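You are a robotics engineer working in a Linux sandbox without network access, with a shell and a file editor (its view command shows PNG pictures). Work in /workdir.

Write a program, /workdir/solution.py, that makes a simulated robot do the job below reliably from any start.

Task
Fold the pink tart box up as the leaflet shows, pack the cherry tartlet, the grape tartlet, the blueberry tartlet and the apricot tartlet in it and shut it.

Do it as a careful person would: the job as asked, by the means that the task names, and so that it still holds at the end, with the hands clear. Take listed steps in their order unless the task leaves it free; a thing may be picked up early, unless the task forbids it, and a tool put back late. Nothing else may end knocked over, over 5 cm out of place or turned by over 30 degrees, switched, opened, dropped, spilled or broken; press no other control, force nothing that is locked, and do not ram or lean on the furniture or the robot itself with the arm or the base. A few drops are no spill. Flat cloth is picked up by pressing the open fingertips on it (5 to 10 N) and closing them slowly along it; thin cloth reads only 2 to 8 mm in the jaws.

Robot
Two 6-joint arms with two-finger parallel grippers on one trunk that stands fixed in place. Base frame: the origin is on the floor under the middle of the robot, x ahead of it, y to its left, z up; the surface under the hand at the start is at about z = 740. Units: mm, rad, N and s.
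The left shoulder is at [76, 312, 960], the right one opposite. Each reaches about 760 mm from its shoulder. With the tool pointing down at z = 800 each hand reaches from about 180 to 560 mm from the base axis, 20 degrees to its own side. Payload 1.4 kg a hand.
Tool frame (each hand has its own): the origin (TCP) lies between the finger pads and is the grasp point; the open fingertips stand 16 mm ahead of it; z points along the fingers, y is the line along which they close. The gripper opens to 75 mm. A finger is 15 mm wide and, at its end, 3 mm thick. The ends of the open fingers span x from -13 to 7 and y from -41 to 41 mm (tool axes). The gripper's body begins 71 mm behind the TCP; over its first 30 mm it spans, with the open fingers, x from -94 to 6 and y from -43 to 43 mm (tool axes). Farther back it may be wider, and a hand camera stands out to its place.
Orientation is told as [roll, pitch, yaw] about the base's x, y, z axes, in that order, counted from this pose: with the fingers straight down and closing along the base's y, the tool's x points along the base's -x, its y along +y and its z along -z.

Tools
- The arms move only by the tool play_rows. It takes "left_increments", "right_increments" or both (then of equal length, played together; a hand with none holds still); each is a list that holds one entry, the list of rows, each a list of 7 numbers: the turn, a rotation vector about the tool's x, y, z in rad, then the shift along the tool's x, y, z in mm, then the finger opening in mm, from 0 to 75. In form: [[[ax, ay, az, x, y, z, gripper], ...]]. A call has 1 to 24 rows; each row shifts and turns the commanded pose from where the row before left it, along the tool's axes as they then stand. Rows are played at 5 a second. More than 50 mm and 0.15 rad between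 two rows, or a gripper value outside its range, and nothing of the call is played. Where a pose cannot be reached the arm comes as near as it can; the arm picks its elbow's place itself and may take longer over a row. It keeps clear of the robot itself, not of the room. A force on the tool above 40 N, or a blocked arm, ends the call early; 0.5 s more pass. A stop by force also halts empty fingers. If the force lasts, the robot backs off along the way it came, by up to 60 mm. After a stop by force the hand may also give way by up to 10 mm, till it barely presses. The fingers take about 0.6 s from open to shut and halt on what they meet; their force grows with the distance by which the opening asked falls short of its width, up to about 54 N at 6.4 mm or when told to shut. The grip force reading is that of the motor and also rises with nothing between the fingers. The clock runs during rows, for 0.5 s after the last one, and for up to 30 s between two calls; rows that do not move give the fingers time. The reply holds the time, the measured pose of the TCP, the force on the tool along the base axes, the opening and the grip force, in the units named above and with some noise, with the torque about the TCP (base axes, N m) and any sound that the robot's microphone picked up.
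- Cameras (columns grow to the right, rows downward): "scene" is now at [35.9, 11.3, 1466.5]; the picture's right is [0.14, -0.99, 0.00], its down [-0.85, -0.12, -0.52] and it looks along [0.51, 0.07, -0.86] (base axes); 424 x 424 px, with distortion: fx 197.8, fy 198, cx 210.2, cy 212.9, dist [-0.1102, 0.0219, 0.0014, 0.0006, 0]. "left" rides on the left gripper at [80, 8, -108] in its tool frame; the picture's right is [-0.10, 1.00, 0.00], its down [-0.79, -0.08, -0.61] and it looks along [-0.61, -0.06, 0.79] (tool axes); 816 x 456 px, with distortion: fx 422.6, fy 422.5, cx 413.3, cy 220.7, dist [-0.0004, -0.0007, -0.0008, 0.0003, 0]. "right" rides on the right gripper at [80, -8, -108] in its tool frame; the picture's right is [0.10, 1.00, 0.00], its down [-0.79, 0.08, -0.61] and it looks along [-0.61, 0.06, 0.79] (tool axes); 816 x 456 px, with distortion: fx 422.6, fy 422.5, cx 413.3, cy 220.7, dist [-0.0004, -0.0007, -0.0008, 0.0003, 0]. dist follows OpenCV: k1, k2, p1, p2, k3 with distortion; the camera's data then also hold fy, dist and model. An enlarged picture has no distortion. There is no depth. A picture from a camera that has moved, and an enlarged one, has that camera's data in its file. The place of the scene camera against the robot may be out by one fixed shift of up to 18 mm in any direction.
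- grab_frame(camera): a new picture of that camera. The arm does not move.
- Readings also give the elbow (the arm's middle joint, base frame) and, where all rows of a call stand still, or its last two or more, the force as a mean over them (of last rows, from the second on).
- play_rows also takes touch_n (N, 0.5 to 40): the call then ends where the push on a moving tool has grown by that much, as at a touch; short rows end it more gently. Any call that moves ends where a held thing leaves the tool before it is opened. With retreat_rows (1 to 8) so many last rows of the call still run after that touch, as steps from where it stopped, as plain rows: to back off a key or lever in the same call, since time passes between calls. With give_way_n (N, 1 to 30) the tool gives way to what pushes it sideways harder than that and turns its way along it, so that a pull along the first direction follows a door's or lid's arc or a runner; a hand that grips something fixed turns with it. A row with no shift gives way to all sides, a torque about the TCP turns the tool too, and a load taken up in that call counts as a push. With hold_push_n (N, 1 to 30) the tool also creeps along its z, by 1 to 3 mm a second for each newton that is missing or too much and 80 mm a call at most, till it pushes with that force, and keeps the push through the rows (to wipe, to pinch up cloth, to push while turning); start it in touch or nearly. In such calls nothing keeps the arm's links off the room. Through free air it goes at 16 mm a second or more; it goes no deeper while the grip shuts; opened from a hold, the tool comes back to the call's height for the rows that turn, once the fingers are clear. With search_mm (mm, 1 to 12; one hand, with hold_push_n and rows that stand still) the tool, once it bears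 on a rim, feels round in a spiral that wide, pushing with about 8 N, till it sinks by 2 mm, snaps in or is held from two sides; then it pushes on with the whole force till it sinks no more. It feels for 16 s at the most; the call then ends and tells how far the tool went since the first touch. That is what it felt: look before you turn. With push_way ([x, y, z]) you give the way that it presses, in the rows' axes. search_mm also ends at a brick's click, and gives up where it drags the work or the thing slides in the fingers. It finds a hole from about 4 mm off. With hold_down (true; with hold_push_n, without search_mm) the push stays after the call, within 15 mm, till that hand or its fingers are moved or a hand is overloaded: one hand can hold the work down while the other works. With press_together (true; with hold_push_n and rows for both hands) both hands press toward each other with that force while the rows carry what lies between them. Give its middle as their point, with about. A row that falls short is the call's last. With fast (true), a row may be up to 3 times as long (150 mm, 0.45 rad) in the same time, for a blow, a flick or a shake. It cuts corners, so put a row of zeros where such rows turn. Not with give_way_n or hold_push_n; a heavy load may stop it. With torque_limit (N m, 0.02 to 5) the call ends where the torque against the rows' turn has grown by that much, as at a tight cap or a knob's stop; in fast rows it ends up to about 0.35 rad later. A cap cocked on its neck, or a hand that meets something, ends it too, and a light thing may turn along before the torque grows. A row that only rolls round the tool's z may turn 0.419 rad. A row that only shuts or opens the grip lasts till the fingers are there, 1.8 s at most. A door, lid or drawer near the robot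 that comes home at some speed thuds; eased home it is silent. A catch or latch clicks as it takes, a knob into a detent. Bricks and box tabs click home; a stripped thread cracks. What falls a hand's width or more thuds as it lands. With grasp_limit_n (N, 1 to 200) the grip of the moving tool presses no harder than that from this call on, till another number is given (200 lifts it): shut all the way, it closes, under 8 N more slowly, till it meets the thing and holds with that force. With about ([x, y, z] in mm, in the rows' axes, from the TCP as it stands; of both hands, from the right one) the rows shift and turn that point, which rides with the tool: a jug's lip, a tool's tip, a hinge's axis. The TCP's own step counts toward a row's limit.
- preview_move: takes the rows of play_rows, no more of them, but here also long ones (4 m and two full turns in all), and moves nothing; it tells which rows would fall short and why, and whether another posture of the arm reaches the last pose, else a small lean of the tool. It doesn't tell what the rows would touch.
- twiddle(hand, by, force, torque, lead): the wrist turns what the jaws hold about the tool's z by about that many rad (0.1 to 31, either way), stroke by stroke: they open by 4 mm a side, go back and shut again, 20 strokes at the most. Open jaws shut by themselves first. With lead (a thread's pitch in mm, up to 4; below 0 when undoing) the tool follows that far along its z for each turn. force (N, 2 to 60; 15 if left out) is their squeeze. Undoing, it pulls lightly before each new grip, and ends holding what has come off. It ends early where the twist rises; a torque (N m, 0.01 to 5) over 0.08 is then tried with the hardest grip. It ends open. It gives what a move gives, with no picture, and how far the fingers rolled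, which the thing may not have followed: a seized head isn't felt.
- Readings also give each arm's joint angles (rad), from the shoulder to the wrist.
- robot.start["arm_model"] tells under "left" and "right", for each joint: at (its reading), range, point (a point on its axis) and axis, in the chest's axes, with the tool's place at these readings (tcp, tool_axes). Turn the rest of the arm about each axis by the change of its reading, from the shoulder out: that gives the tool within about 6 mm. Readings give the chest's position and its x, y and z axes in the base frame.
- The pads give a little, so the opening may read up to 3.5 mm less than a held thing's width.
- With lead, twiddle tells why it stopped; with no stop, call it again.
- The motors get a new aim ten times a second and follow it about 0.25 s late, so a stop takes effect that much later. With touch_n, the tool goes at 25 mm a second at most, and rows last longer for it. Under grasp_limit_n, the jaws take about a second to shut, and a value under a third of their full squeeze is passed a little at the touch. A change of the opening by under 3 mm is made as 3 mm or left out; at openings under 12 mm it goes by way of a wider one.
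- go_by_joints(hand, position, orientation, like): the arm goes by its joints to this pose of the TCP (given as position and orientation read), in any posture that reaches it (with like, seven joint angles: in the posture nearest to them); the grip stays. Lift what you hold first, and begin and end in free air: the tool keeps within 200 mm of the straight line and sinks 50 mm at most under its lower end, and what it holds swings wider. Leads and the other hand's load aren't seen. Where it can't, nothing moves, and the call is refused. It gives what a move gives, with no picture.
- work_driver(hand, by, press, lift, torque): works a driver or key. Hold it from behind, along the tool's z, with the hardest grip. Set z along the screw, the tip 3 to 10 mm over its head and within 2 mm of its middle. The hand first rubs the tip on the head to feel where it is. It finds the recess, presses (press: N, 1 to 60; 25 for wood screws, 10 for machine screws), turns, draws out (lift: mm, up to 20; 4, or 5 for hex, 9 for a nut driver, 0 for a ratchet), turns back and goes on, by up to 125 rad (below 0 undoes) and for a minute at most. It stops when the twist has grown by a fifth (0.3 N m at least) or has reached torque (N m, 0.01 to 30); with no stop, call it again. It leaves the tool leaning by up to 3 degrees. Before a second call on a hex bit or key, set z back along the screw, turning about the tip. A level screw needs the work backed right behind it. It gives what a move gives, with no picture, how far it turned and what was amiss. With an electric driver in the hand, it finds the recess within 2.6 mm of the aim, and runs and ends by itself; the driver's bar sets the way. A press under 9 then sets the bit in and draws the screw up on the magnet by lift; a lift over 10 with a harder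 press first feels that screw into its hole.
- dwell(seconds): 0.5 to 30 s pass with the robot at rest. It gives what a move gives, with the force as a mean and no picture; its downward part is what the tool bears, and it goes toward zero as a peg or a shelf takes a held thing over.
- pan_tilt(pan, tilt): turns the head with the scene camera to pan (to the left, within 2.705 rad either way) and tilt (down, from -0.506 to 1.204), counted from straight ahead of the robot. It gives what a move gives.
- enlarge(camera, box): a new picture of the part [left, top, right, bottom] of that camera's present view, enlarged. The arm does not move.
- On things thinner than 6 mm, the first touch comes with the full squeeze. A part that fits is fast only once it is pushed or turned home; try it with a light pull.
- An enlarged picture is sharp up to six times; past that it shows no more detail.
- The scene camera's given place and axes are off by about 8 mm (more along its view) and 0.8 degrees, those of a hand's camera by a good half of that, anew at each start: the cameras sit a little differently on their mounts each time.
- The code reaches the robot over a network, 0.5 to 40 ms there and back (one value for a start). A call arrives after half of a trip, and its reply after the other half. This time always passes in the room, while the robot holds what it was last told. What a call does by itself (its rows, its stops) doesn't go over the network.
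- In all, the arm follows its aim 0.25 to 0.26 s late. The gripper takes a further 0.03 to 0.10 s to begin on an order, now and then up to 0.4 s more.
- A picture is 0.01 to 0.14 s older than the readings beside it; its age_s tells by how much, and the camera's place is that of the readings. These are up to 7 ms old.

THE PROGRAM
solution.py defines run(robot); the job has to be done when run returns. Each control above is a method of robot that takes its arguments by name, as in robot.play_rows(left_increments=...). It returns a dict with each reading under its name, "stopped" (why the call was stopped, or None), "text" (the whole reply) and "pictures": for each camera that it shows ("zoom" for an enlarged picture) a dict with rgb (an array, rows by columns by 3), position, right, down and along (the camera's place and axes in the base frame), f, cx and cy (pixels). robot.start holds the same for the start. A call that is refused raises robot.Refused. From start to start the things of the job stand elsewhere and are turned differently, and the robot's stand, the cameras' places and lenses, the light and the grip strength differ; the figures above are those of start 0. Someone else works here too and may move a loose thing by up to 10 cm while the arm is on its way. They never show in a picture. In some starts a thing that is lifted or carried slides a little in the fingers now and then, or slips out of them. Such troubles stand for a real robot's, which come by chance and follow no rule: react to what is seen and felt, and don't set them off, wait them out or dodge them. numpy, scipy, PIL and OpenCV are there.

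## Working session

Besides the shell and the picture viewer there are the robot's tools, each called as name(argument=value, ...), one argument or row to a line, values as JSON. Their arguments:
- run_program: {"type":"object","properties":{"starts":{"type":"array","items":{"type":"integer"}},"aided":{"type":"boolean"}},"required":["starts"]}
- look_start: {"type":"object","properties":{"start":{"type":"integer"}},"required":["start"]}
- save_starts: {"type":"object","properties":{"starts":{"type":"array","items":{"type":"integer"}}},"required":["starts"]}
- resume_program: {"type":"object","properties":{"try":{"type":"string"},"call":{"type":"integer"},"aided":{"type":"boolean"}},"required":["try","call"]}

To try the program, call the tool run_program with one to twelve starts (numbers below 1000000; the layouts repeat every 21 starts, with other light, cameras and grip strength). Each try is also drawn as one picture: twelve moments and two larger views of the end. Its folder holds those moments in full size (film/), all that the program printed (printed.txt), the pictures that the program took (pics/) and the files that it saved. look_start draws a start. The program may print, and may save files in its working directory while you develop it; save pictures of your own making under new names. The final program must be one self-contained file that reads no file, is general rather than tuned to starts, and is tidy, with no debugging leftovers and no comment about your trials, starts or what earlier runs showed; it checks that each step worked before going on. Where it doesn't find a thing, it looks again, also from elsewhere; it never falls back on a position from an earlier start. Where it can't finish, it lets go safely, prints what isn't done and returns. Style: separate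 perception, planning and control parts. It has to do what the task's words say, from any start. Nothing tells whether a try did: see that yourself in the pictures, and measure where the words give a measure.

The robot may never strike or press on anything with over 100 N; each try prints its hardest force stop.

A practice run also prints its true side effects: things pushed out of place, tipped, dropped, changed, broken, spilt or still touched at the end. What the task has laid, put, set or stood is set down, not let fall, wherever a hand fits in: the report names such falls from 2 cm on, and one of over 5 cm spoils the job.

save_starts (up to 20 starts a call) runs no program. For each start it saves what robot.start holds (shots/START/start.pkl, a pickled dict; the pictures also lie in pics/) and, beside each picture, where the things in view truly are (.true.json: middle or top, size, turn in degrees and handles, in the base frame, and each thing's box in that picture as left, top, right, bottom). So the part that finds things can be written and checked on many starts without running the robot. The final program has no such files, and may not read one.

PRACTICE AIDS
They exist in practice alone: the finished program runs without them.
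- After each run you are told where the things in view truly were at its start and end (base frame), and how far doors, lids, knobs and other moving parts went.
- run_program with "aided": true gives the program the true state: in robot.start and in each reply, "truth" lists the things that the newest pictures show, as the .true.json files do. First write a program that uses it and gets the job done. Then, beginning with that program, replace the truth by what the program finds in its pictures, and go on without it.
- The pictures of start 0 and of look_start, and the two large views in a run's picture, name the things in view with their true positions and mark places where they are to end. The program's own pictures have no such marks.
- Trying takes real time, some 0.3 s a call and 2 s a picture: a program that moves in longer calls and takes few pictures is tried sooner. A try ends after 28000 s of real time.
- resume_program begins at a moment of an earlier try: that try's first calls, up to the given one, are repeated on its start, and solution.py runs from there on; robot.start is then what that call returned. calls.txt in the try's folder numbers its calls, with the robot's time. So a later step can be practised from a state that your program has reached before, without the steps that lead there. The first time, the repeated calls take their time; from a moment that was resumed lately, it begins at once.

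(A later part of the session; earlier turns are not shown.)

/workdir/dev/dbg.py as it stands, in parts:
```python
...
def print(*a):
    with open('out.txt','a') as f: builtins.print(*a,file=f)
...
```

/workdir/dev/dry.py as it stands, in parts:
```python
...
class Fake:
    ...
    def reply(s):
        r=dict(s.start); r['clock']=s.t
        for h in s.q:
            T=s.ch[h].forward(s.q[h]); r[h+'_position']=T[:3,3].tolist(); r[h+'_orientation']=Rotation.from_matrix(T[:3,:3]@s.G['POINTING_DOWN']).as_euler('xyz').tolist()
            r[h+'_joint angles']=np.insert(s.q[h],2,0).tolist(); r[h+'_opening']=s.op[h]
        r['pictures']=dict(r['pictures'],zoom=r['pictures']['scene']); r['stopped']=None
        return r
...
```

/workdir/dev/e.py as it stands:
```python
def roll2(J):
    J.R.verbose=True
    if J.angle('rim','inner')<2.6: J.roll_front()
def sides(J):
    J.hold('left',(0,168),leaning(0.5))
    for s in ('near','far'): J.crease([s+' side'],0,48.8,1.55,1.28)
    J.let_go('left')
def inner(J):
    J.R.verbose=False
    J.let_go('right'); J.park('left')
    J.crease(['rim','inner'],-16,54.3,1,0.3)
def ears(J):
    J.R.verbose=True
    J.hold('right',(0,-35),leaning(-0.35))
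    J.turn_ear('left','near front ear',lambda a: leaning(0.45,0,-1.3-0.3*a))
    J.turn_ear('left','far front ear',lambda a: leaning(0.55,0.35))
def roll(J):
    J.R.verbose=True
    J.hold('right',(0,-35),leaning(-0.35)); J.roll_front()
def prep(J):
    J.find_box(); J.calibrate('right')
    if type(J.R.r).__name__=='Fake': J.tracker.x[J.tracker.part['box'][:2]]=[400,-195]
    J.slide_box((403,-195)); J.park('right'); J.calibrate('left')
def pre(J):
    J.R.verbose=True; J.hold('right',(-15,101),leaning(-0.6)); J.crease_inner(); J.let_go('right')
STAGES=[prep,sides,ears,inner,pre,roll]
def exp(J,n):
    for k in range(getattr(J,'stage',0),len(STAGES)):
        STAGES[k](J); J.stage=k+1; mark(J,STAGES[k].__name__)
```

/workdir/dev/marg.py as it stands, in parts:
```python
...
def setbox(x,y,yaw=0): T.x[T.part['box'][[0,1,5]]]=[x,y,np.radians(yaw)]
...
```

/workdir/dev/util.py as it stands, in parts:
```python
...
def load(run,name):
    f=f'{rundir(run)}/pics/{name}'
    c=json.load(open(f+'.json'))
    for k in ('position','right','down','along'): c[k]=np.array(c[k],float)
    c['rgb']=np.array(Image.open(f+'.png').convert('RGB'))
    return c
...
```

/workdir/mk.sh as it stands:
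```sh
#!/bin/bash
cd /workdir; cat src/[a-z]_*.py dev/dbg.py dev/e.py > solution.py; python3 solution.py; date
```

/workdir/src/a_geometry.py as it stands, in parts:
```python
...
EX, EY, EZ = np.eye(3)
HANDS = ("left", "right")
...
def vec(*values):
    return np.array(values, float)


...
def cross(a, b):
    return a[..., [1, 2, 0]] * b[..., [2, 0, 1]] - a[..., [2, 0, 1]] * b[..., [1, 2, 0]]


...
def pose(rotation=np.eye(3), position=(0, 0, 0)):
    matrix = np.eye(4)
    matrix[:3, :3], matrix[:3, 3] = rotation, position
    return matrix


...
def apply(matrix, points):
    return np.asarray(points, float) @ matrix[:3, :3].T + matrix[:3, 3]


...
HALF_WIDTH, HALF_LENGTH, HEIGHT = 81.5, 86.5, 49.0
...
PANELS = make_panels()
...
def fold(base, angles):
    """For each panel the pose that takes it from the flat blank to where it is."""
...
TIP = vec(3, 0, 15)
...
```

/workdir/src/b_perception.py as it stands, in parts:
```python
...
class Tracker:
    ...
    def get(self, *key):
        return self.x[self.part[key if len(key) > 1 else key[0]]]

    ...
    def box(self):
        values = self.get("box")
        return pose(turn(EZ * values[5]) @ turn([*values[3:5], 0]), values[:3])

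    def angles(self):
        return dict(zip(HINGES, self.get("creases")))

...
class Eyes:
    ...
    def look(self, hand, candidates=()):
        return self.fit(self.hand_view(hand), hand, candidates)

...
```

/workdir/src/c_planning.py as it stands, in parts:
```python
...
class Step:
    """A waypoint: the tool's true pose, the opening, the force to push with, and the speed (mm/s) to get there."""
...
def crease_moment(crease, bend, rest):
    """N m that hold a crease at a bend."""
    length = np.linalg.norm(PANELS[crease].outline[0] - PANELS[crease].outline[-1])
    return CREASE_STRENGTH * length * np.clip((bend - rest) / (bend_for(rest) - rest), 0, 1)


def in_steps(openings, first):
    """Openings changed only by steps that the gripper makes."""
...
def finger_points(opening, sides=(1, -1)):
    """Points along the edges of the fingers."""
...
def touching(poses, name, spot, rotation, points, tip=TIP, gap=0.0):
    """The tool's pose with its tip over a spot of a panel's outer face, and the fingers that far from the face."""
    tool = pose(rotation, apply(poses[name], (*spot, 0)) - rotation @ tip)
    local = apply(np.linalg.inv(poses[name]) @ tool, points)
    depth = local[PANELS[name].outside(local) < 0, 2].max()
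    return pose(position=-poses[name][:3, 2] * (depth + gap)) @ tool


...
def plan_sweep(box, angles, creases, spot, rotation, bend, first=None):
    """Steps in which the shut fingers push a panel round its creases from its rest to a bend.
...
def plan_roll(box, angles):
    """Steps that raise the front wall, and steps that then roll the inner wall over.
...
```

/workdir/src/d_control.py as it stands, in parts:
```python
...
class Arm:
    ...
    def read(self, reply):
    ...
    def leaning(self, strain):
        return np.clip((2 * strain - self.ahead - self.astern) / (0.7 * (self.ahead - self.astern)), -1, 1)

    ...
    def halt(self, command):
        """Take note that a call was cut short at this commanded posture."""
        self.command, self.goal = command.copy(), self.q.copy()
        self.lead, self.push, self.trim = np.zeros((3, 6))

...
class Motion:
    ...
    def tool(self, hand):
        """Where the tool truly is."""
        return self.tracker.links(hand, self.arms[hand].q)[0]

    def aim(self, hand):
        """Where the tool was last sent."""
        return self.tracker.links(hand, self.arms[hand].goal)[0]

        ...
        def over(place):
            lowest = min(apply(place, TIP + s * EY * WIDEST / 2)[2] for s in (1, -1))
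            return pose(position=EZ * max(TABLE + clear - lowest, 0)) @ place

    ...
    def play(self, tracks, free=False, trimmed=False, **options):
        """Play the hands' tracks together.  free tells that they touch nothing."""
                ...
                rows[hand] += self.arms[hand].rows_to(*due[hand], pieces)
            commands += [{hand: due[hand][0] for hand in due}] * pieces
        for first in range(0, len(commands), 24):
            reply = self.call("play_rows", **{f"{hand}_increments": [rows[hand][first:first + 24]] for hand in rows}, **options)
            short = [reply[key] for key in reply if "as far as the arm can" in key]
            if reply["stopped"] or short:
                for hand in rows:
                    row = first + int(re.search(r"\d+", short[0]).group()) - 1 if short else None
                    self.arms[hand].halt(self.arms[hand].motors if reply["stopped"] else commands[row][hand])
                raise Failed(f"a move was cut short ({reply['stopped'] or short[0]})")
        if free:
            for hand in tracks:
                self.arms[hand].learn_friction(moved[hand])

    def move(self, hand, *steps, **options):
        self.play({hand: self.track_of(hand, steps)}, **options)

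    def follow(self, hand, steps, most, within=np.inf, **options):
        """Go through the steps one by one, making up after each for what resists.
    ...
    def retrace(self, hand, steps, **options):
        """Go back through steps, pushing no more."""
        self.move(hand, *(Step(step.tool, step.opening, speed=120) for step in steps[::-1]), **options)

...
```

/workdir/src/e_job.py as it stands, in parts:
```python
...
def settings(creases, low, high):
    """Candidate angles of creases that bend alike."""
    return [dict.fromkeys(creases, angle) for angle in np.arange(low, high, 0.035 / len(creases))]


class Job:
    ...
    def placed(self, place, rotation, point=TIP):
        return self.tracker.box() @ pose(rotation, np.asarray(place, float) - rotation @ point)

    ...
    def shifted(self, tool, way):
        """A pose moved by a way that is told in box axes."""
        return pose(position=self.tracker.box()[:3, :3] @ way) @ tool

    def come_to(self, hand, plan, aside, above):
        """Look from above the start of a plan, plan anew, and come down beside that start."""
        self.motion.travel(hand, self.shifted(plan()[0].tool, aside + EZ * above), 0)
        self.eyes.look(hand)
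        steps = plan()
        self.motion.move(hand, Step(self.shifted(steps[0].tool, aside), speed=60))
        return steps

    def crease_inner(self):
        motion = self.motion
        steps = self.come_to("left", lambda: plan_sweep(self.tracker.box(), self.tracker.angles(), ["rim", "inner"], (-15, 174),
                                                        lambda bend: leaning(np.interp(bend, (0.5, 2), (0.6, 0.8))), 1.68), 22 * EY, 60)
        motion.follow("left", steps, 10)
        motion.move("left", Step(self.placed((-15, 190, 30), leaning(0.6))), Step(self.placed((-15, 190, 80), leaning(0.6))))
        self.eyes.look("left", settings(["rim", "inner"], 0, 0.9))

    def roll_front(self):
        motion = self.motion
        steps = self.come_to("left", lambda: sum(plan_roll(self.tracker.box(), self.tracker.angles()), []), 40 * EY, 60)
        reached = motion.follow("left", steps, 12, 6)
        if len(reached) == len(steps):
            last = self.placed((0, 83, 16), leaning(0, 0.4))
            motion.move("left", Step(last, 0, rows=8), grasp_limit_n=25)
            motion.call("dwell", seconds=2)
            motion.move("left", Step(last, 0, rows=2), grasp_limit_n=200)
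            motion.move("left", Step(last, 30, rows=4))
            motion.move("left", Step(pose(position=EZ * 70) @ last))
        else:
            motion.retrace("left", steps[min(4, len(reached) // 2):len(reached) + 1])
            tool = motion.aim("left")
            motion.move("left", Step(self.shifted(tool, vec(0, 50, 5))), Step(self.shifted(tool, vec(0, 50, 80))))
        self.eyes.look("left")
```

View /workdir/start0/pics/000_scene.png

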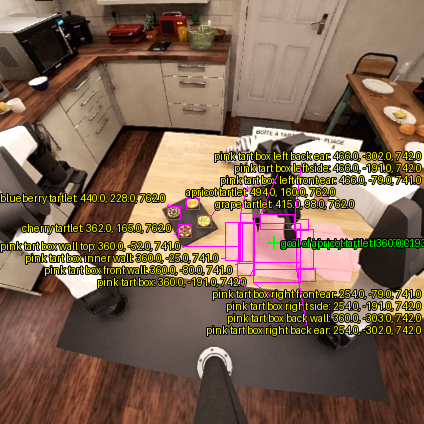

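```bash
cd /workdir && ls runs/037_start12 runs/037_start12/film pics tmp | head -120; cut -c1-200 runs/037_start12/out.txt | tail -60
```

```text
pics:

runs/037_start12:
calls.txt
film
film.png
log.pkl
look0232.pkl
o0232_left.jpg
out.txt
pics
printed.txt
solution.py

runs/037_start12/film:
00_327s.png
01_327s.png
02_345s.png
03_345s.png
04_345s.png
05_364s.png
06_364s.png
07_384s.png
08_384s.png
09_384s.png
10_403s.png
11_403s.png

tmp:
a.png
b.png
cal.pkl
dry
scenes0.png
scenes1.png
t.py
resumed /workdir/runs/036_start12/cp230.pkl
#231 travel l[3 135 127] e[3 2 -5] F[5 -4 -0] g0/42 | (403,-214,1)y-2 NS=79 FS=78 NFE=79 FFE=79 FBE=-1 front=53 rim=27 inner=24 
  look#232 l 0.73 45 err(5,-1,0) 
#233 roll_front l[3 134 83] e[3 2 2] F[-1 -0 2] g0/42 | 
#234 roll_front l[1 111 83] e[1 -1 0] F[4 -4 -0] g0/43 | 
#235 roll_front l[0 113 80] e[0 0 -3] F[4 -3 -1] g6/0 | FS=78 
#236 roll_front l[0 107 81][-0 119 70] e[0 1 -5] F[6 -4 -1] g17/0 | NS=77 front=57 
#237 roll_front l[-0 103 79][-1 120 59] e[-0 1 -6] F[4 -2 -0] g27/0 | FS=76 NFE=80 FFE=80 front=60 
#238 roll_front l[2 98 85][2 119 54] e[2 0 0] F[0 -0 2] g38/0 | front=62 
#239 roll_front l[2 94 86][3 118 49] e[2 -1 3] F[-1 1 4] g45/0 | front=63 rim=28 
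#240 roll_front l[1 82 82][1 106 44] e[1 0 2] F[0 1 3] g45/0 | NS=76 FS=75 NFE=83 FFE=83 front=68 rim=32 inner=28 
#241 roll_front l[2 70 75][3 99 41] e[2 -4 1] F[0 1 0] g45/0 | NFE=85 FFE=85 front=75 rim=39 inner=33 
#242 roll_front l[2 65 71][2 100 43] e[2 -3 5] F[0 0 0] g45/1 | NFE=88 FFE=89 front=78 rim=43 inner=36 
#243 roll_front l[2 59 67][3 95 47] e[3 -6 10] F[-3 3 7] g41/1 | NFE=97 FFE=97 front=83 inner=37 
#244 roll_front l[3 59 66][3 95 46] e[3 -6 9] F[-2 2 8] g41/2 | NFE=98 FFE=98 
#245 roll_front l[3 59 65][3 95 46] e[3 -6 8] F[-1 1 8] g41/2 | inner=39 
#246 roll_front l[0 50 59][1 87 46] e[0 -12 11] F[-4 3 10] g39/4 | NS=79 FS=79 NFE=110 FFE=111 front=92 rim=42 inner=41 
#247 roll_front l[0 51 58][0 87 45] e[0 -12 10] F[-4 2 11] g39/4 | 
#248 roll_front l[0 51 57][1 88 44] e[1 -11 9] F[-4 1 11] g39/4 | NFE=111 FFE=112 inner=43 
#249 roll_front l[-0 51 52][0 89 44] e[0 -10 12] F[-3 1 14] g39/2 | NS=83 FS=83 rim=43 inner=50 
#250 roll_front l[0 52 51][1 90 43] e[1 -9 12] F[-5 0 16] g39/2 | 
#251 roll_front l[0 52 50][1 90 43] e[1 -9 11] F[-6 0 18] g39/3 | inner=51 
#252 roll_front l[0 53 49][1 89 46] e[0 -9 18] F[-6 2 20] g35/9 | NS=84 FS=84 NFE=110 FFE=110 rim=37 inner=62 
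#253 roll_front l[0 53 49][1 88 46] e[0 -9 18] F[-6 2 19] g35/9 | inner=63 
#254 roll_front l[1 53 49][1 88 46] e[1 -9 18] F[-6 2 19] g35/7 | 
#255 roll_front l[1 56 47][1 87 46] e[1 -9 24] F[-7 5 21] g30/16 | NS=85 FS=85 NFE=105 FFE=106 front=91 rim=22 inner=85 
#256 roll_front l[1 56 47][1 87 46] e[1 -9 24] F[-5 1 20] g30/15 | inner=87 
#257 roll_front l[-1 69 6][-1 96 7] e[0 0 0] F[-0 1 3] g27/0 | NS=88 FS=88 NFE=90 FFE=90 front=89 rim=60 inner=110 
FAILED a move was cut short (stopped in row 1 (left hand): the force on the tool passed its limit at 40 N (the readings are from after the stop); the commanded pose is now the measured one) ['exp:1456
END 257 403.0 (403,-214,1)y-2 NS=88 FS=88 NFE=90 FFE=90 FBE=-1 front=89 rim=60 inner=110 
```

```bash
cd /workdir && cut -c1-170 runs/036_start12/out.txt | head -50; diff <(sed -n '/^def plan_roll/,/^# ====/p' runs/037_start12/solution.py) /dev/null | head -50
```

```text
resumed /workdir/runs/034_start12/cp187.pkl
#188 travel r[-3 -37 16] e[-3 -2 -0] F[-0 0 2] g0/37 | (402,-215,2)y-2 NS=77 FS=78 NFE=66 FFE=50 FBE=-1 rim=8 
#189 hold r[-0 -38 3] e[-0 -3 0] F[-1 -0 22] g0/38 | (402,-215,1)y-2 
#190 travel l[0 203 55] e[0 -0 1] F[-1 -0 2] g0/43 | (402,-214,1)y-2 inner=12 
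  look#191 l 0.53 47 err(4,-0,-0) 
#192 roll_front l[1 204 4] e[1 0 0] F[0 -0 2] g0/43 | 
#193 roll_front l[2 180 18] e[2 3 -4] F[0 1 -3] g0/43 | front=3 rim=11 inner=15 
#194 roll_front l[3 164 46] e[3 3 -5] F[7 -2 -2] g6/0 | front=13 rim=21 inner=26 
#195 roll_front l[3 151 58][3 163 47] e[3 7 -9] F[6 -2 -3] g16/0 | FS=76 FFE=51 front=20 rim=23 inner=28 
#196 roll_front l[3 131 73][3 149 53] e[3 4 -4] F[1 2 2] g26/0 | NS=76 FS=69 NFE=67 FFE=60 front=35 rim=25 inner=29 
#197 roll_front l[1 109 81][1 130 50] e[1 1 -1] F[0 2 3] g37/0 | NS=71 NFE=73 FFE=71 front=52 
#198 roll_front l[0 94 85][0 118 47] e[0 -1 1] F[-3 5 4] g45/0 | NFE=78 FFE=77 front=62 
#199 roll_front l[1 81 84][1 105 46] e[1 -1 4] F[1 2 4] g45/0 | NFE=82 FFE=81 front=70 inner=31 
#200 roll_front l[2 79 84][2 102 45] e[2 -4 4] F[2 1 5] g45/1 | front=72 
#201 roll_front l[1 79 84][2 102 45] e[2 -4 4] F[0 2 5] g45/1 | 
#202 roll_front l[1 74 76][2 104 43] e[1 -0 3] F[0 2 1] g45/2 | NFE=85 FFE=85 front=78 rim=27 inner=32 
#203 roll_front l[1 63 75][2 98 46] e[2 -5 8] F[-0 2 2] g45/1 | NFE=96 FFE=98 front=87 
#204 roll_front l[1 63 74][2 98 46] e[2 -4 8] F[-0 1 3] g45/1 | 
#205 roll_front l[1 64 74][2 99 46] e[2 -4 8] F[-0 1 4] g45/2 | 
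#206 roll_front l[1 54 66][2 90 46] e[1 -11 9] F[-4 5 9] g41/1 | NS=74 FS=72 NFE=111 FFE=113 front=96 rim=29 inner=34 
#207 roll_front l[2 55 65][2 91 45] e[2 -9 8] F[1 0 11] g42/3 | inner=36 
#208 roll_front l[1 55 64][1 91 44] e[1 -10 6] F[-0 1 12] g42/3 | NFE=113 FFE=114 rim=30 inner=37 
#209 roll_front l[-1 54 62][-0 91 49] e[-1 -8 14] F[-6 4 14] g39/2 | NS=75 FS=74 NFE=114 rim=31 inner=38 
#210 roll_front l[-0 55 61][-0 92 49] e[-0 -8 13] F[-5 3 16] g39/2 | FFE=116 inner=40 
#211 roll_front l[-0 55 60][0 92 48] e[0 -8 12] F[-6 3 18] g39/3 | inner=41 
#212 roll_front l[1 53 60][1 91 52] e[1 -8 20] F[-6 5 22] g39/1 | NS=76 FS=75 NFE=115 FFE=117 inner=43 
#213 roll_front l[1 52 59][1 90 52] e[1 -9 20] F[-5 4 21] g39/1 | rim=33 
#214 roll_front l[1 52 59][1 90 52] e[1 -9 20] F[-5 6 21] g39/0 | NS=77 FS=76 NFE=116 FFE=118 rim=34 
#215 roll_front l[1 52 58][1 85 55] e[1 -11 28] F[-7 6 23] g33/0 | rim=35 
#216 roll_front l[0 52 58][1 85 55] e[1 -11 27] F[-5 2 23] g33/0 | NS=78 FS=77 NFE=118 FFE=119 inner=44 
#217 roll_front l[0 52 58][1 85 55] e[1 -11 27] F[-4 3 23] g33/0 | rim=36 
#218 roll_front l[0 52 57][1 79 56] e[1 -15 34] F[-8 7 22] g27/0 | NS=79 FS=79 NFE=118 front=95 rim=38 
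#219 roll_front l[0 52 57][1 79 55] e[1 -15 33] F[-8 7 23] g27/0 | (403,-214,1)y-2 FFE=120 
#220 roll_front l[1 52 56][1 79 55] e[1 -15 33] F[-7 8 22] g27/0 | rim=39 
#221 roll_front l[3 56 56][3 75 55] e[3 -16 38] F[-6 3 24] g19/4 | FS=80 NFE=121 rim=45 inner=38 
#222 roll_front l[2 56 56][3 75 55] e[3 -16 38] F[-5 0 26] g19/5 | NS=80 rim=46 inner=36 
#223 roll_front l[3 56 56][3 75 55] e[3 -16 38] F[-8 3 25] g19/5 | 
#224 roll_front l[4 61 57][4 71 56] e[4 -17 41] F[-5 -1 22] g11/5 | NFE=120 rim=48 inner=34 
#225 roll_front l[4 61 57][4 71 56] e[4 -17 41] F[-7 1 21] g11/5 | 
#226 roll_front l[4 61 57][4 71 56] e[4 -17 41] F[-10 6 20] g11/5 | front=94 
  look#228 h 0.36 18 err(4,-1,0) 
#229 roll_front l[3 41 134][4 81 130] e[1 -5 6] F[-0 -0 2] g40/0 | NS=79 FS=78 NFE=79 FFE=79 front=53 rim=27 inner=24 
  look#230 l 0.41 25 err(5,-1,0) 
== CP 230 t=375 roll | (403,-214,1)y-2 NS=79 FS=78 NFE=79 FFE=79 FBE=-1 front=53 rim=27 inner=24 
END 230 375.0 (403,-214,1)y-2 NS=79 FS=78 NFE=79 FFE=79 FBE=-1 front=53 rim=27 inner=24 
1,34d0
< def plan_roll(box, angles):
<     """Steps that raise the front wall, and steps that then roll the inner wall over.
< 
<     One finger carries the inner wall round; the other comes to bear on the front wall from outside.
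<     """
<     front, doubled = angles["front"], angles["rim"] + angles["inner"]
< 
<     def step(wall, bend, lever, tilt, opening=None):
<         poses = fold(np.eye(4), {"front": wall, "rim": bend / 2, "inner": bend / 2})
<         rotation = leaning(tilt, 0.4 * np.clip(bend - 1, 0, 1))
<         tip = apply(touching(poses, "inner", (0, 142.5 + lever), rotation, finger_points(0, [-1])), TIP)
<         inward = crease_moment("inner", bend / 2, doubled / 2) * 1000 / lever * poses["inner"][:3, 2]
<         if opening is None:
<             outside = (apply(poses["front"], np.linspace((0, HALF_LENGTH, 0), (0, 137, 0))) - tip) @ rotation
<             opening = outside[outside[:, 2] < 0, 1].max()
<             lacking = crease_moment("front", wall, front) * 1000 - cross(tip - PANELS["front"].pivot, inward)[0]
<             inward = inward - EY * max(lacking, 0) / 45
<         tip[2] = max(tip[2], 4)
<         finger = TIP - EY * opening / 2
<         return Step(box @ pose(rotation, tip - rotation @ finger), opening, box[:3, :3] @ inward, 70, 1, finger)
< 
<     rolling = [step(*np.radians((wall, bend)), 35, np.radians(tilt)) for wall, bend, tilt in (
<         (66, 68, 58), (68, 81, 48), (69, 95, 38), (70, 109, 27), (72, 122, 17), (75, 134, 9), (79, 146, 3), (83, 158, 0), (87, 170, 0), (90, 180, 0))]
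<     shares = np.linspace(0, 1, 17)
<     raising = [step(np.interp(share, (0, 0.25, 1), (front, max(front, 0.2), max(front, 1.03))),
<                     np.interp(share, (0, 0.25, 1), (doubled, max(doubled, 0.85), max(doubled, 1.05))),
<                     np.interp(share, (0, 0.4, 1), (34, 39, 37)), np.interp(share, (0.1, 0.9), (0.5, 1.0)),
<                     np.interp(share, (0.2, 1), (0, rolling[0].opening))) for share in shares]
<     for planned, opening in zip(raising + rolling, in_steps([planned.opening for planned in raising + rolling], 0)):
<         planned.opening = opening
<     return raising, rolling
< 
< 
< # ======================================================================================
```

```bash
cd /workdir && python3 - <<'E'
import pickle,glob
for f in sorted(glob.glob('runs/0[2-4]*/log.pkl')):
    L=pickle.load(open(f,'rb'))
    for i,(n,k,r) in enumerate(L):
        if r.get('stopped') and i>0:
            hs=[h for h in ('left','right') if h+'_increments' in k]
            o=[h for h in ('left','right') if h not in hs]
            if not o: continue
            o=o[0]; p=next((L[j][2] for j in range(i-1,-1,-1) if o+'_contact_force' in L[j][2]),None); nx=next((L[j][2] for j in range(i+1,len(L)) if o+'_contact_force' in L[j][2]),{})
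            print(f[5:16],i,hs,r['stopped'][:60],'|',p[o+'_contact_force'],r[o+'_contact_force'],nx.get(o+'_contact_force'))
E
```

```text
022_start7/ 45 ['right'] stopped in row 1 (right hand): the arm was blocked (hand on  | [-0.2, 0.4, -0.7] [-0.2, 0.1, -0.4] None
023_start10 19 ['right'] stopped in row 8 (right hand): the arm was blocked (hand on  | [2.0, 2.6, 1.1] [0.0, 0.4, 0.3] None
023_start14 19 ['right'] stopped in row 8 (right hand): the arm was blocked (hand on  | [1.5, 0.4, 1.3] [-0.1, 0.4, 0.5] None
026_start12 55 ['right'] stopped in row 11 (right hand): the force on the tool passed | [-0.1, 1.4, 0.2] [-0.6, -0.4, 1.0] [0.9, -0.4, -0.7]
028_start10 68 ['right'] stopped in row 3 (right hand): the force on the tool passed  | [-0.3, 0.8, 0.2] [0.8, 0.6, -0.2] [-0.6, -0.4, 0.6]
028_start3/ 36 ['right'] stopped in row 2 (right hand): the held thing left the tool; | [1.2, 0.8, -0.2] [0.9, -0.7, 0.8] [0.0, -0.7, -0.2]
029_start3/ 81 ['right'] stopped in row 6 (right hand): the arm was blocked (hand on  | [0.3, 0.3, -0.7] [0.2, -0.3, -0.1] [-0.3, 0.7, -0.1]
029_start8/ 88 ['right'] stopped in row 6 (right hand): the arm was blocked (hand on  | [0.4, 0.0, -0.6] [-0.2, 0.7, -0.4] [-0.3, -0.5, 0.6]
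029_start8/ 105 ['right'] stopped in row 2 (right hand): the force on the tool passed  | [-0.9, 0.0, -0.5] [-0.5, 0.1, -0.8] [-0.3, -0.1, -0.5]
029_start8/ 111 ['right'] stopped in row 4 (right hand): the force on the tool passed  | [-0.6, -0.2, -0.8] [0.0, 0.4, 0.8] [0.0, -0.3, 0.5]
030_start3/ 40 ['right'] stopped in row 9 (right hand): the force on the tool passed  | [1.1, 0.8, -0.3] [0.1, 0.4, -0.3] None
031_start3/ 77 ['right'] stopped in row 7 (right hand): the arm was blocked (hand on  | [1.0, -0.1, 0.2] [0.6, 0.1, -0.2] [0.0, 0.6, -0.1]
031_start3/ 84 ['right'] stopped in row 7 (right hand): the arm was blocked (hand on  | [0.5, 0.9, 0.7] [-0.7, -0.3, 0.5] [0.5, -0.7, -0.2]
031_start3/ 95 ['right'] stopped in row 9 (right hand): the force on the tool passed  | [0.3, 0.8, 0.1] [-0.1, 0.5, -1.0] [0.5, -0.6, 0.5]
034_start3/ 80 ['right'] stopped in row 9 (right hand): the arm was blocked (hand on  | [0.7, 0.5, 21.4] [0.0, 0.0, 0.7] [-0.5, 0.5, 1.3]
034_start3/ 86 ['right'] stopped in row 9 (right hand): the arm was blocked (hand on  | [0.6, 0.1, 0.7] [0.3, -0.9, 0.5] [0.2, -0.3, 0.0]
037_start12 26 ['left'] stopped in row 1 (left hand): the force on the tool passed i | [-1.3, -1.5, 24.4] [0.1, 0.1, 3.8] None
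```

```bash
cd /workdir && cp -r src bak/src_041 && python3 - <<'E'
import re
p='src/d_control.py'; s=open(p).read()
s=s.replace('''                    self.arms[hand].halt(self.arms[hand].motors if reply["stopped"] else commands[row][hand])
''','''                    self.arms[hand].halt(self.arms[hand].motors if reply["stopped"] else commands[row][hand])
                for hand in set(HANDS) - set(rows) if reply["stopped"] else ():
                    self.press_again(hand)
''')
s=s.replace('''    def move(self, hand, *steps, **options):''','''    def press_again(self, hand):
        """A stop takes the push from an idle arm too: give it back."""
        arm = self.arms[hand]
        track = [(arm.goal, share * arm.push, arm.grip) for share in (0.5, 1, 1)]
        arm.halt(arm.motors)
        if track[-1][1].any():
            self.play({hand: track})

    def move(self, hand, *steps, **options):''')
open(p,'w').write(s)
p='src/c_planning.py'; s=open(p).read()
s=s[:s.index('def plan_roll')]+'''def plan_roll(box, angles):
    """Steps that raise the front wall and roll the inner wall over.

    One finger carries the inner wall round; the other comes to bear on the front wall from outside.
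    """
    front, doubled, lever = angles["front"], angles["rim"] + angles["inner"], 32.0

    def step(wall, bend, tilt, spread):
        poses = fold(np.eye(4), {"front": wall, "rim": bend / 2, "inner": bend / 2})
        rotation = leaning(tilt, 0.4 * np.clip(bend - 1.5, 0, 1))
        tip = apply(touching(poses, "inner", (0, 142.5 + lever), rotation, finger_points(0, [-1])), TIP)
        inward = crease_moment("inner", bend / 2, doubled / 2) * 1000 / (lever + 4) * poses["inner"][:3, 2]
        lacking = crease_moment("front", wall, front) * 1000 - cross(tip - PANELS["front"].pivot, inward)[0]
        outside = (apply(poses["front"], np.linspace((0, HALF_LENGTH, 0), (0, 137, 0))) - tip) @ rotation
        opening = outside[outside[:, 2] < 0, 1].max() if spread >= 1 else 44 * spread
        finger = TIP - EY * opening / 2
        return Step(box @ pose(rotation, tip - rotation @ finger), opening,
                    box[:3, :3] @ (inward + poses["front"][:3, 2] * max(lacking, 0) / 50), 70, 1, finger)

    stages = np.array([(0, 0, 45, 0), (3, 55, 45, 0), (8, 72, 45, 0), (26, 80, 48, 0), (46, 84, 52, 0.4), (64, 86, 52, 1),
                       (67, 106, 35, 1), (72, 122, 20, 1), (82, 138, 7, 1), (87, 155, 0, 1), (90, 172, 0, 1)]) * [*np.radians([1, 1, 1]), 1]
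    stages[:, :2] = np.maximum(stages[:, :2], (front, doubled))
    steps = []
    for share in np.arange(0, len(stages) - 0.9, 0.1):
        planned = step(*(np.interp(share, range(len(stages)), column) for column in stages.T))
        if steps and np.linalg.norm(apply(planned.tool, planned.point) - apply(steps[-1].tool, steps[-1].point)) < 7:
            continue
        steps.append(planned)
    for planned, opening in zip(steps, in_steps([planned.opening for planned in steps], 0)):
        planned.opening = opening
    return steps
'''
open(p,'w').write(s)
E
cat > tmp/t.py <<'E'
exec(open('/workdir/dev/marg.py').read())
B={**T.angles(),'rim':0.35,'inner':0.35}
over('left',lambda: plan_roll(T.box(),B),'roll')
setbox(0,0)
for s in plan_roll(T.box(),B): print((apply(s.tool,TIP-EY*s.opening/2)-EZ*740).round()[1:],(apply(s.tool,TIP+EY*s.opening/2)-EZ*740).round()[1:],round(s.opening),s.push[1:3].round(1),np.degrees(np.arctan2(-s.tool[1,2],-s.tool[2,2])).round(),end=' | ')
E
./mk.sh && python3 tmp/t.py; cut -c1-150 runs/041_start12/out.txt | head -18;  cut -c1-150 runs/040_start12/out.txt | head -22
```

```text
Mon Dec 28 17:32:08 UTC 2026
roll 0.72j3x250 0.66j3x231 0.66j3x270 0.70j3x255 0.75j4x245
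[172.  18.] [172.  18.] 0 [0. 0.] 45.0 | [168.  25.] [168.  25.] 0 [-0.4  0.3] 45.0 | [163.  31.] [163.  31.] 0 [-0.8  0.6] 45.0 | [158.  37.] [158.  37.] 0 [-1.5  0.7] 45.0 | [152.  42.] [152.  42.] 0 [-2.4  0.6] 45.0 | [145.  48.] [145.  48.] 0 [-2.9  0.2] 46.0 | [139.  54.] [139.  54.] 0 [-3.3  0.6] 46.0 | [132.  58.] [132.  58.] 0 [-3.5  0.1] 47.0 | [124.  63.] [126.  60.] 3 [-3.6 -0.4] 48.0 | [117.  65.] [122.  60.] 7 [-3.6 -0.9] 50.0 | [109.  68.] [117.  58.] 12 [-3.5 -1.4] 51.0 | [101.  69.] [112.  55.] 18 [-3.4 -1.9] 52.0 | [92. 70.] [110.  48.] 28 [-3.1 -2.4] 52.0 | [83. 70.] [107.  40.] 39 [-2.8 -2.9] 52.0 | [76. 67.] [104.  36.] 42 [-2.5 -3.7] 47.0 | [72. 59.] [103.  36.] 39 [-2.1 -4.6] 37.0 | [67. 53.] [101.  36.] 39 [-1.8 -4.4] 28.0 | [65. 46.] [98. 35.] 36 [-1.4 -4.1] 19.0 | [63. 40.] [94. 33.] 32 [-1.  -3.8] 12.0 | [62. 32.] [91. 30.] 29 [-0.6 -3.2] 6.0 | [65. 26.] [91. 26.] 26 [-0.5 -2.3] 1.0 | [71. 21.] [89. 21.] 18 [-0.4 -1.2] -0.0 | resumed /workdir/runs/034_start12/cp187.pkl
#188 travel r[-18 100 15] e[-3 -1 -1] F[-0 0 2] g0/37 | (402,-215,2)y-2 NS=77 FS=78 NFE=66 FFE=50 FBE=-1 rim=8 inner=12 
#189 hold r[-18 98 3] e[-3 -3 -0] F[0 -1 23] g0/38 | (402,-214,2)y-2 
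  look#191 l 0.74 51 err(3,0,0) 
#192 come_to l[-15 203 3] e[0 0 -0] F[-0 -1 2] g0/42 | 
#193 crease_inner l[-11 180 6] e[4 -0 3] F[-5 3 2] g0/42 | 
#194 crease_inner l[-11 178 9] e[4 2 0] F[-1 4 -1] g0/43 | rim=10 inner=14 
#195 crease_inner l[-11 165 28] e[4 -3 5] F[6 2 -2] g0/42 | rim=22 inner=28 
#196 crease_inner l[-14 154 34] e[1 -4 1] F[7 1 -3] g0/42 | rim=30 inner=34 
#197 crease_inner l[-18 153 31] e[-3 3 -6] F[4 3 -3] g0/42 | 
#198 crease_inner l[-19 146 32] e[-4 6 -6] F[-4 8 2] g0/43 | rim=41 inner=35 
#199 crease_inner l[-8 192 81] e[7 2 1] F[0 -1 -2] g0/42 | rim=18 inner=16 
  look#200 l 0.35 17 err(3,0,0) rim=18/18 inner=16/16 score
#201 let_go r[-15 100 81] e[3 2 4] F[-0 2 -3] g0/37 | (402,-215,2)y-1 
== CP 201 t=348 pre | (402,-215,2)y-1 NS=77 FS=78 NFE=66 FFE=50 FBE=-1 rim=18 inner=16 
#203 hold r[-1 -39 3] e[-1 -4 0] F[-1 -2 24] g0/36 | (402,-215,1)y-1 
  look#205 l 0.59 54 err(3,1,-1) 
#206 come_to l[5 166 10] e[5 -2 6] F[1 -0 3] g0/43 | rim=4 inner=7 
resumed /workdir/runs/034_start12/cp187.pkl
#188 travel r[-18 100 15] e[-3 -1 -1] F[-0 0 2] g0/37 | (402,-215,2)y-2 NS=77 FS=78 NFE=66 FFE=50 FBE=-1 rim=8 inner=12 
#189 hold r[-18 98 3] e[-3 -3 -0] F[0 -1 23] g0/38 | (402,-214,2)y-2 
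  look#191 l 0.72 50 err(3,-0,-0) 
#192 come_to l[-15 204 2] e[0 2 -2] F[-1 -1 2] g0/42 | 
#193 crease_inner l[-11 181 5] e[4 0 1] F[-5 3 2] g0/42 | 
#194 crease_inner l[-11 180 6] e[4 3 -3] F[-0 3 -2] g0/43 | rim=10 inner=13 
#195 crease_inner l[-12 166 26] e[3 -3 4] F[6 1 -2] g0/43 | rim=22 inner=27 
#196 crease_inner l[-13 157 33] e[2 -2 1] F[7 1 -3] g0/42 | rim=28 inner=33 
#197 crease_inner l[-16 153 33] e[-1 2 -3] F[7 3 -2] g0/42 | rim=33 inner=35 
#198 crease_inner l[-16 142 37] e[-1 1 -1] F[-4 7 2] g0/42 | rim=50 
#199 crease_inner l[-26 128 38] e[-11 -4 -0] F[1 4 4] g0/42 | rim=74 
#200 crease_inner l[-25 123 36] e[-10 0 0] F[-5 8 2] g0/42 | FFE=58 rim=81 
#202 crease_inner l[-12 184 68] e[3 -1 -2] F[-0 0 -3] g0/43 | FFE=60 rim=45 inner=16 
  look#203 l 0.62 46 err(3,-0,0) rim=45/45 inner=16/16 score
#204 let_go r[-16 100 83] e[3 2 6] F[-0 2 -2] g0/37 | (402,-215,2)y-1 
== CP 204 t=352 pre | (402,-215,2)y-1 NS=77 FS=78 NFE=66 FFE=60 FBE=-1 rim=45 inner=16 
#206 hold r[-1 -39 3] e[-1 -4 -0] F[-2 -2 24] g0/36 | (402,-215,1)y-1 
  look#208 l 0.56 50 err(3,1,-1) 
#209 come_to l[-0 168 2] e[-0 0 -2] F[-0 -0 2] g0/42 | 
#210 roll_front l[3 139 5] e[3 12 2] F[-7 8 4] g0/43 | rim=55 inner=18 
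#211 roll_front l[3 138 5] e[3 11 1] F[-6 8 3] g0/42 | front=1 
```

```bash
cd /workdir && python3 - <<'E'
p='src/e_job.py'; s=open(p).read()
s=s[:s.index('    def crease_inner')]+'''    def crease_inner(self):
        motion = self.motion
        steps = self.come_to("left", lambda: plan_sweep(self.tracker.box(), self.tracker.angles(), ["rim", "inner"], (-15, 174),
                                                        lambda bend: leaning(np.interp(bend, (0.5, 2), (0.6, 0.8))), 1.75), 26 * EY, 60)
        motion.follow("left", steps[:-1], 10)
        motion.follow("left", steps[-1:], 10, 3.5)
        motion.move("left", Step(self.placed((-15, 190, 30), leaning(0.6))), Step(self.placed((-15, 190, 80), leaning(0.6))))
        self.eyes.look("left", settings(["rim", "inner"], 0, 0.9))

    def roll_front(self):
        motion = self.motion
        steps = self.come_to("left", lambda: plan_roll(self.tracker.box(), self.tracker.angles()), 30 * EY, 60)
        reached = motion.follow("left", steps, 12, 7)
        if len(reached) == len(steps):
            last = self.placed((0, 83, 18), leaning(0, 0.4))
            motion.move("left", Step(last, 0, rows=8), grasp_limit_n=25)
            motion.move("left", Step(last, 0, -12 * EZ, rows=4))
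            motion.move("left", Step(last, 0, -12 * EZ, rows=4), grasp_limit_n=200)
            motion.move("left", Step(last, 30, rows=4))
            motion.move("left", Step(pose(position=EZ * 70) @ last))
        else:
            motion.retrace("left", steps[min(4, len(reached) // 2):len(reached) + 1])
            tool = motion.aim("left")
            motion.move("left", Step(self.shifted(tool, vec(0, 50, 5))), Step(self.shifted(tool, vec(0, 50, 80))))
        self.eyes.look("left")
'''
open(p,'w').write(s)
E
./mk.sh
```

```text
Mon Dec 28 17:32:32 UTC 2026
```

resume_program(
  try="034_start12",
  call=187,
  aided=true,
)

```text
start 12: the program ran to its end; ended at 392 s after 56 calls; force stops 0; side effects: tart box is still touched; picture: runs/042_start12/film.png
truly, at the start (base frame, mm): pink tart box middle [510.0, -142.0, 742.0], turned 180.0 degrees; cherry tartlet middle [628.0, 162.0, 762.0], turned 96.0 degrees; pink tart box inside top [510.0, -143.0, 743.0], turned 180.0 degrees; grape tartlet middle [619.0, 248.0, 762.0], turned 119.0 degrees; blueberry tartlet middle [528.0, 151.0, 762.0], turned 142.0 degrees; apricot tartlet middle [519.0, 237.0, 762.0], turned 165.0 degrees; pink tart box right side middle [404.0, -141.0, 742.0], turned to -0.0 degrees (shut 90.0, open 0.0); pink tart box right front ear middle [404.0, -29.0, 741.0], turned to 0.0 degrees (shut 90.0, open 0.0); pink tart box right back ear middle [404.0, -252.0, 742.0], turned to -0.0 degrees (shut 90.0, open 0.0); pink tart box front wall middle [510.0, -30.0, 741.0], turned to 0.0 degrees (shut 90.0, open 0.0); pink tart box wall top middle [510.0, -2.0, 741.0], turned to -0.0 degrees (shut 90.0, open 0.0); pink tart box inner wall middle [510.0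, 25.0, 741.0], turned to -0.0 degrees (shut 90.0, open 0.0); pink tart box back wall middle [510.0, -253.0, 742.0], turned to -0.0 degrees (shut 90.0, open 0.0); pink tart box right lid wing middle [414.0, -362.0, 741.0], turned to 0.0 degrees (shut 90.0, open 0.0); pink tart box left side middle [616.0, -142.0, 742.0], turned to -0.0 degrees (shut 90.0, open 0.0); pink tart box left front ear middle [616.0, -29.0, 741.0], turned to 0.0 degrees (shut 90.0, open 0.0)
truly, at the end (base frame, mm): pink tart box middle [402.0, -215.0, 741.0], turned 179.0 degrees; cherry tartlet middle [628.0, 162.0, 762.0], turned 96.0 degrees; pink tart box inside top [402.0, -216.0, 743.0], turned 179.0 degrees; grape tartlet middle [619.0, 248.0, 762.0], turned 119.0 degrees; blueberry tartlet middle [528.0, 151.0, 762.0], turned 142.0 degrees; apricot tartlet middle [519.0, 237.0, 762.0], turned 165.0 degrees; pink tart box back wall middle [399.0, -326.0, 741.0], turned to 0.0 degrees (shut 90.0, open 0.0); pink tart box inner wall middle [405.0, -72.0, 771.0], turned to 15.7 degrees (shut 90.0, open 0.0); pink tart box left front ear middle [465.0, -120.0, 771.0], turned to 62.9 degrees (shut 90.0, open 0.0); pink tart box right front ear middle [343.0, -119.0, 772.0], turned to 67.3 degrees (shut 90.0, open 0.0); pink tart box left side middle [488.0, -217.0, 766.0], turned to 77.8 degrees (shut 90.0, open 0.0); pink tart box right side middle [315.0, -213.0, 766.0], turned to 76.8 degrees (shut 90.0, open 0.0); pink tart box front wall middle [404.0, -103.0, 741.0], turned to -0.0 degrees (shut 90.0, open 0.0); pink tart box wall top middle [405.0, -78.0, 745.0], turned to 63.7 degrees (shut 90.0, open 0.0); pink tart box left back ear middle [486.0, -328.0, 765.0], turned to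 -1.2 degrees (shut 90.0, open 0.0); pink tart box right back ear middle [311.0, -323.0, 765.0], turned to -0.9 degrees (shut 90.0, open 0.0)
truly, parts that move: pink tart box right side turns from 90 (shut) to 0 (open) degrees: -0 at the start, -0 to 76.9 on the way, 76.8 at the end; pink tart box right front ear turns from 90 (shut) to 0 (open) degrees: 0 at the start, 0 to 83.5 on the way, 67.3 at the end; pink tart box right back ear turns from 90 (shut) to 0 (open) degrees: -0 at the start, -0.9 to -0 on the way, -0.9 at the end; pink tart box front wall turns from 90 (shut) to 0 (open) degrees: 0 at the start, 0 to 12.3 on the way, -0 at the end; pink tart box wall top turns from 90 (shut) to 0 (open) degrees: -0 at the start, -0 to 113.4 on the way, 63.7 at the end; pink tart box inner wall turns from 90 (shut) to 0 (open) degrees: -0 at the start, -0 to 34.8 on the way, 15.7 at the end; pink tart box back wall turns from 90 (shut) to 0 (open) degrees: -0 at the start, -0 to -0 on the way, 0 at the end; pink tart box right lid wing turns from 90 (shut) to 0 (open) degrees: 0 at the start, 0 to 0 on the way, 0 at the end
```

```bash
cd /workdir && cut -c1-150 runs/042_start12/out.txt | head -64
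```

```text
resumed /workdir/runs/034_start12/cp187.pkl
#188 travel r[-18 99 15] e[-3 -2 -1] F[-0 0 2] g0/37 | (402,-215,2)y-2 NS=77 FS=78 NFE=66 FFE=50 FBE=-1 rim=8 inner=12 
#189 hold r[-18 98 3] e[-3 -3 -0] F[-1 -1 23] g0/38 | (402,-214,2)y-2 
  look#191 l 0.71 47 err(3,0,0) 
#192 come_to l[-14 207 3] e[1 1 -1] F[-0 -1 2] g0/42 | 
#193 crease_inner l[-10 181 6] e[5 0 3] F[-5 3 2] g0/43 | 
#194 crease_inner l[-11 180 7] e[4 4 -4] F[-2 4 -1] g0/42 | 
#195 crease_inner l[-10 157 35] e[5 -9 10] F[7 -0 -4] g0/42 | rim=29 inner=33 
#196 crease_inner l[-11 156 35] e[4 -1 2] F[3 3 0] g0/43 | rim=30 
#197 crease_inner l[-14 149 39] e[1 2 2] F[2 4 1] g0/42 | rim=40 inner=35 
#198 crease_inner l[-22 139 35] e[-7 2 -3] F[1 4 4] g0/42 | rim=54 
#199 crease_inner l[-22 138 34] e[-7 1 -4] F[-0 4 -2] g0/43 | rim=56 
#200 crease_inner l[-9 133 43] e[6 -4 4] F[-0 2 -3] g0/42 | rim=65 
#201 crease_inner l[-11 136 41] e[4 -2 3] F[6 -0 -3] g0/42 | rim=64 inner=31 
#202 crease_inner l[-15 139 38] e[-0 1 -0] F[5 1 -2] g0/42 | rim=61 inner=30 
#203 crease_inner l[-7 193 80] e[8 3 0] F[-0 0 -2] g0/42 | rim=31 inner=16 
  look#204 l 0.47 14 err(3,0,0) rim=31/31 inner=16/16 score
#205 let_go r[-15 100 82] e[3 2 5] F[-0 1 -2] g0/37 | (402,-215,2)y-1 
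== CP 205 t=350 pre | (402,-215,2)y-1 NS=77 FS=78 NFE=66 FFE=50 FBE=-1 rim=31 inner=16 
#207 hold r[-2 -39 3] e[-2 -4 -0] F[-1 -0 24] g0/37 | (402,-215,1)y-1 
  look#209 l 0.37 22 err(3,1,-1) 
#210 come_to l[2 199 24] e[2 1 -0] F[-0 -0 2] g0/43 | 
#211 roll_front l[4 165 29] e[4 -3 4] F[-5 3 3] g0/42 | rim=33 
#212 roll_front l[-2 164 26] e[-2 1 -4] F[1 -0 -2] g0/42 | rim=31 
#213 roll_front l[-4 161 30] e[-4 2 -6] F[0 0 -3] g0/42 | front=1 rim=34 
#214 roll_front l[-2 159 35] e[-2 -1 -1] F[1 -0 -3] g0/42 | front=4 rim=35 
#215 roll_front l[1 153 40] e[1 0 -1] F[1 2 -3] g0/42 | front=7 rim=40 inner=19 
#216 roll_front l[1 147 46] e[1 0 -0] F[0 2 -3] g0/43 | front=10 rim=44 inner=20 
#217 roll_front l[1 140 52] e[1 -1 0] F[-0 2 -2] g0/43 | front=12 rim=50 inner=23 
#218 roll_front l[2 131 61] e[2 -3 4] F[1 2 -2] g0/42 | rim=58 inner=28 
#219 roll_front l[-2 126 63] e[-2 -1 2] F[2 1 -2] g0/42 | rim=62 inner=30 
#220 roll_front l[3 123 62] e[3 1 -0] F[-4 6 2] g6/1 | front=9 rim=65 
#221 roll_front l[4 112 71][4 119 63] e[4 0 4] F[-5 5 3] g10/1 | front=10 rim=69 inner=31 
#222 roll_front l[4 104 70][4 114 58] e[4 0 1] F[-4 6 4] g16/0 | FFE=56 front=6 rim=78 
#223 roll_front l[4 96 72][4 110 54] e[4 -1 2] F[-4 5 4] g23/0 | FFE=62 front=3 rim=85 inner=32 
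#224 roll_front l[3 85 73][4 105 47] e[3 -3 3] F[-2 4 5] g33/0 | NFE=72 FFE=72 front=-0 rim=95 
#225 roll_front l[2 78 72][2 104 39] e[2 -1 2] F[-3 4 6] g42/0 | NFE=78 FFE=78 rim=104 
#226 roll_front l[-2 74 60][-2 104 31] e[-2 -0 -5] F[1 0 1] g42/0 | NFE=84 FFE=83 rim=113 
#227 roll_front l[-4 76 49][-5 109 28] e[-5 6 -8] F[2 0 1] g39/0 | inner=30 
#228 roll_front l[-5 78 48][-6 111 28] e[-5 8 -9] F[1 1 0] g39/0 | NFE=82 FFE=82 inner=28 
#229 roll_front l[-6 77 48][-6 110 28] e[-6 7 -8] F[2 2 0] g39/1 | 
#230 roll_front l[-1 68 60][-1 100 38] e[-1 -2 2] F[-1 3 -1] g39/1 | NFE=84 FFE=84 front=5 rim=112 inner=26 
#231 roll_front l[2 52 62][3 84 45] e[2 -15 10] F[-7 6 1] g36/0 | NFE=68 FFE=64 front=1 rim=65 inner=16 
#232 roll_front l[3 68 50][3 101 36] e[3 1 -0] F[-6 5 1] g36/0 | NFE=67 FFE=63 rim=64 
#233 roll_front l[-3 57 47][-3 91 37] e[-3 -6 3] F[-5 6 1] g36/0 | 
#234 roll_front l[3 66 42][2 101 32] e[3 4 -2] F[-6 5 0] g36/0 | 
#235 roll_front l[-2 59 39][-2 90 34] e[-2 -3 3] F[-6 7 1] g32/0 | 
#236 roll_front l[2 61 33][2 89 31] e[2 -2 4] F[-6 9 1] g28/0 | 
#237 roll_front l[3 67 28][3 89 28] e[3 -0 5] F[-7 10 1] g22/0 | 
#238 roll_front l[-1 84 10] e[-1 1 -8] F[5 -9 -2] g0/31 | 
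#239 roll_front l[-3 86 6] e[-3 3 -12] F[4 -7 8] g0/31 | 
#240 roll_front l[-3 86 6] e[-3 3 -12] F[1 -0 6] g0/31 | 
#241 roll_front l[4 75 15][4 105 15] e[4 7 -3] F[1 -0 -0] g30/0 | 
#242 roll_front l[7 71 86][7 101 86] e[7 3 -2] F[-4 6 -0] g30/0 | 
  look#243 l 0.54 44 err(4,1,-1) 
== CP 243 t=392 roll | (402,-215,1)y-1 NS=77 FS=78 NFE=67 FFE=63 FBE=-1 rim=64 inner=16 
END 243 391.5 (402,-215,1)y-1 NS=77 FS=78 NFE=67 FFE=63 FBE=-1 rim=64 inner=16 
```

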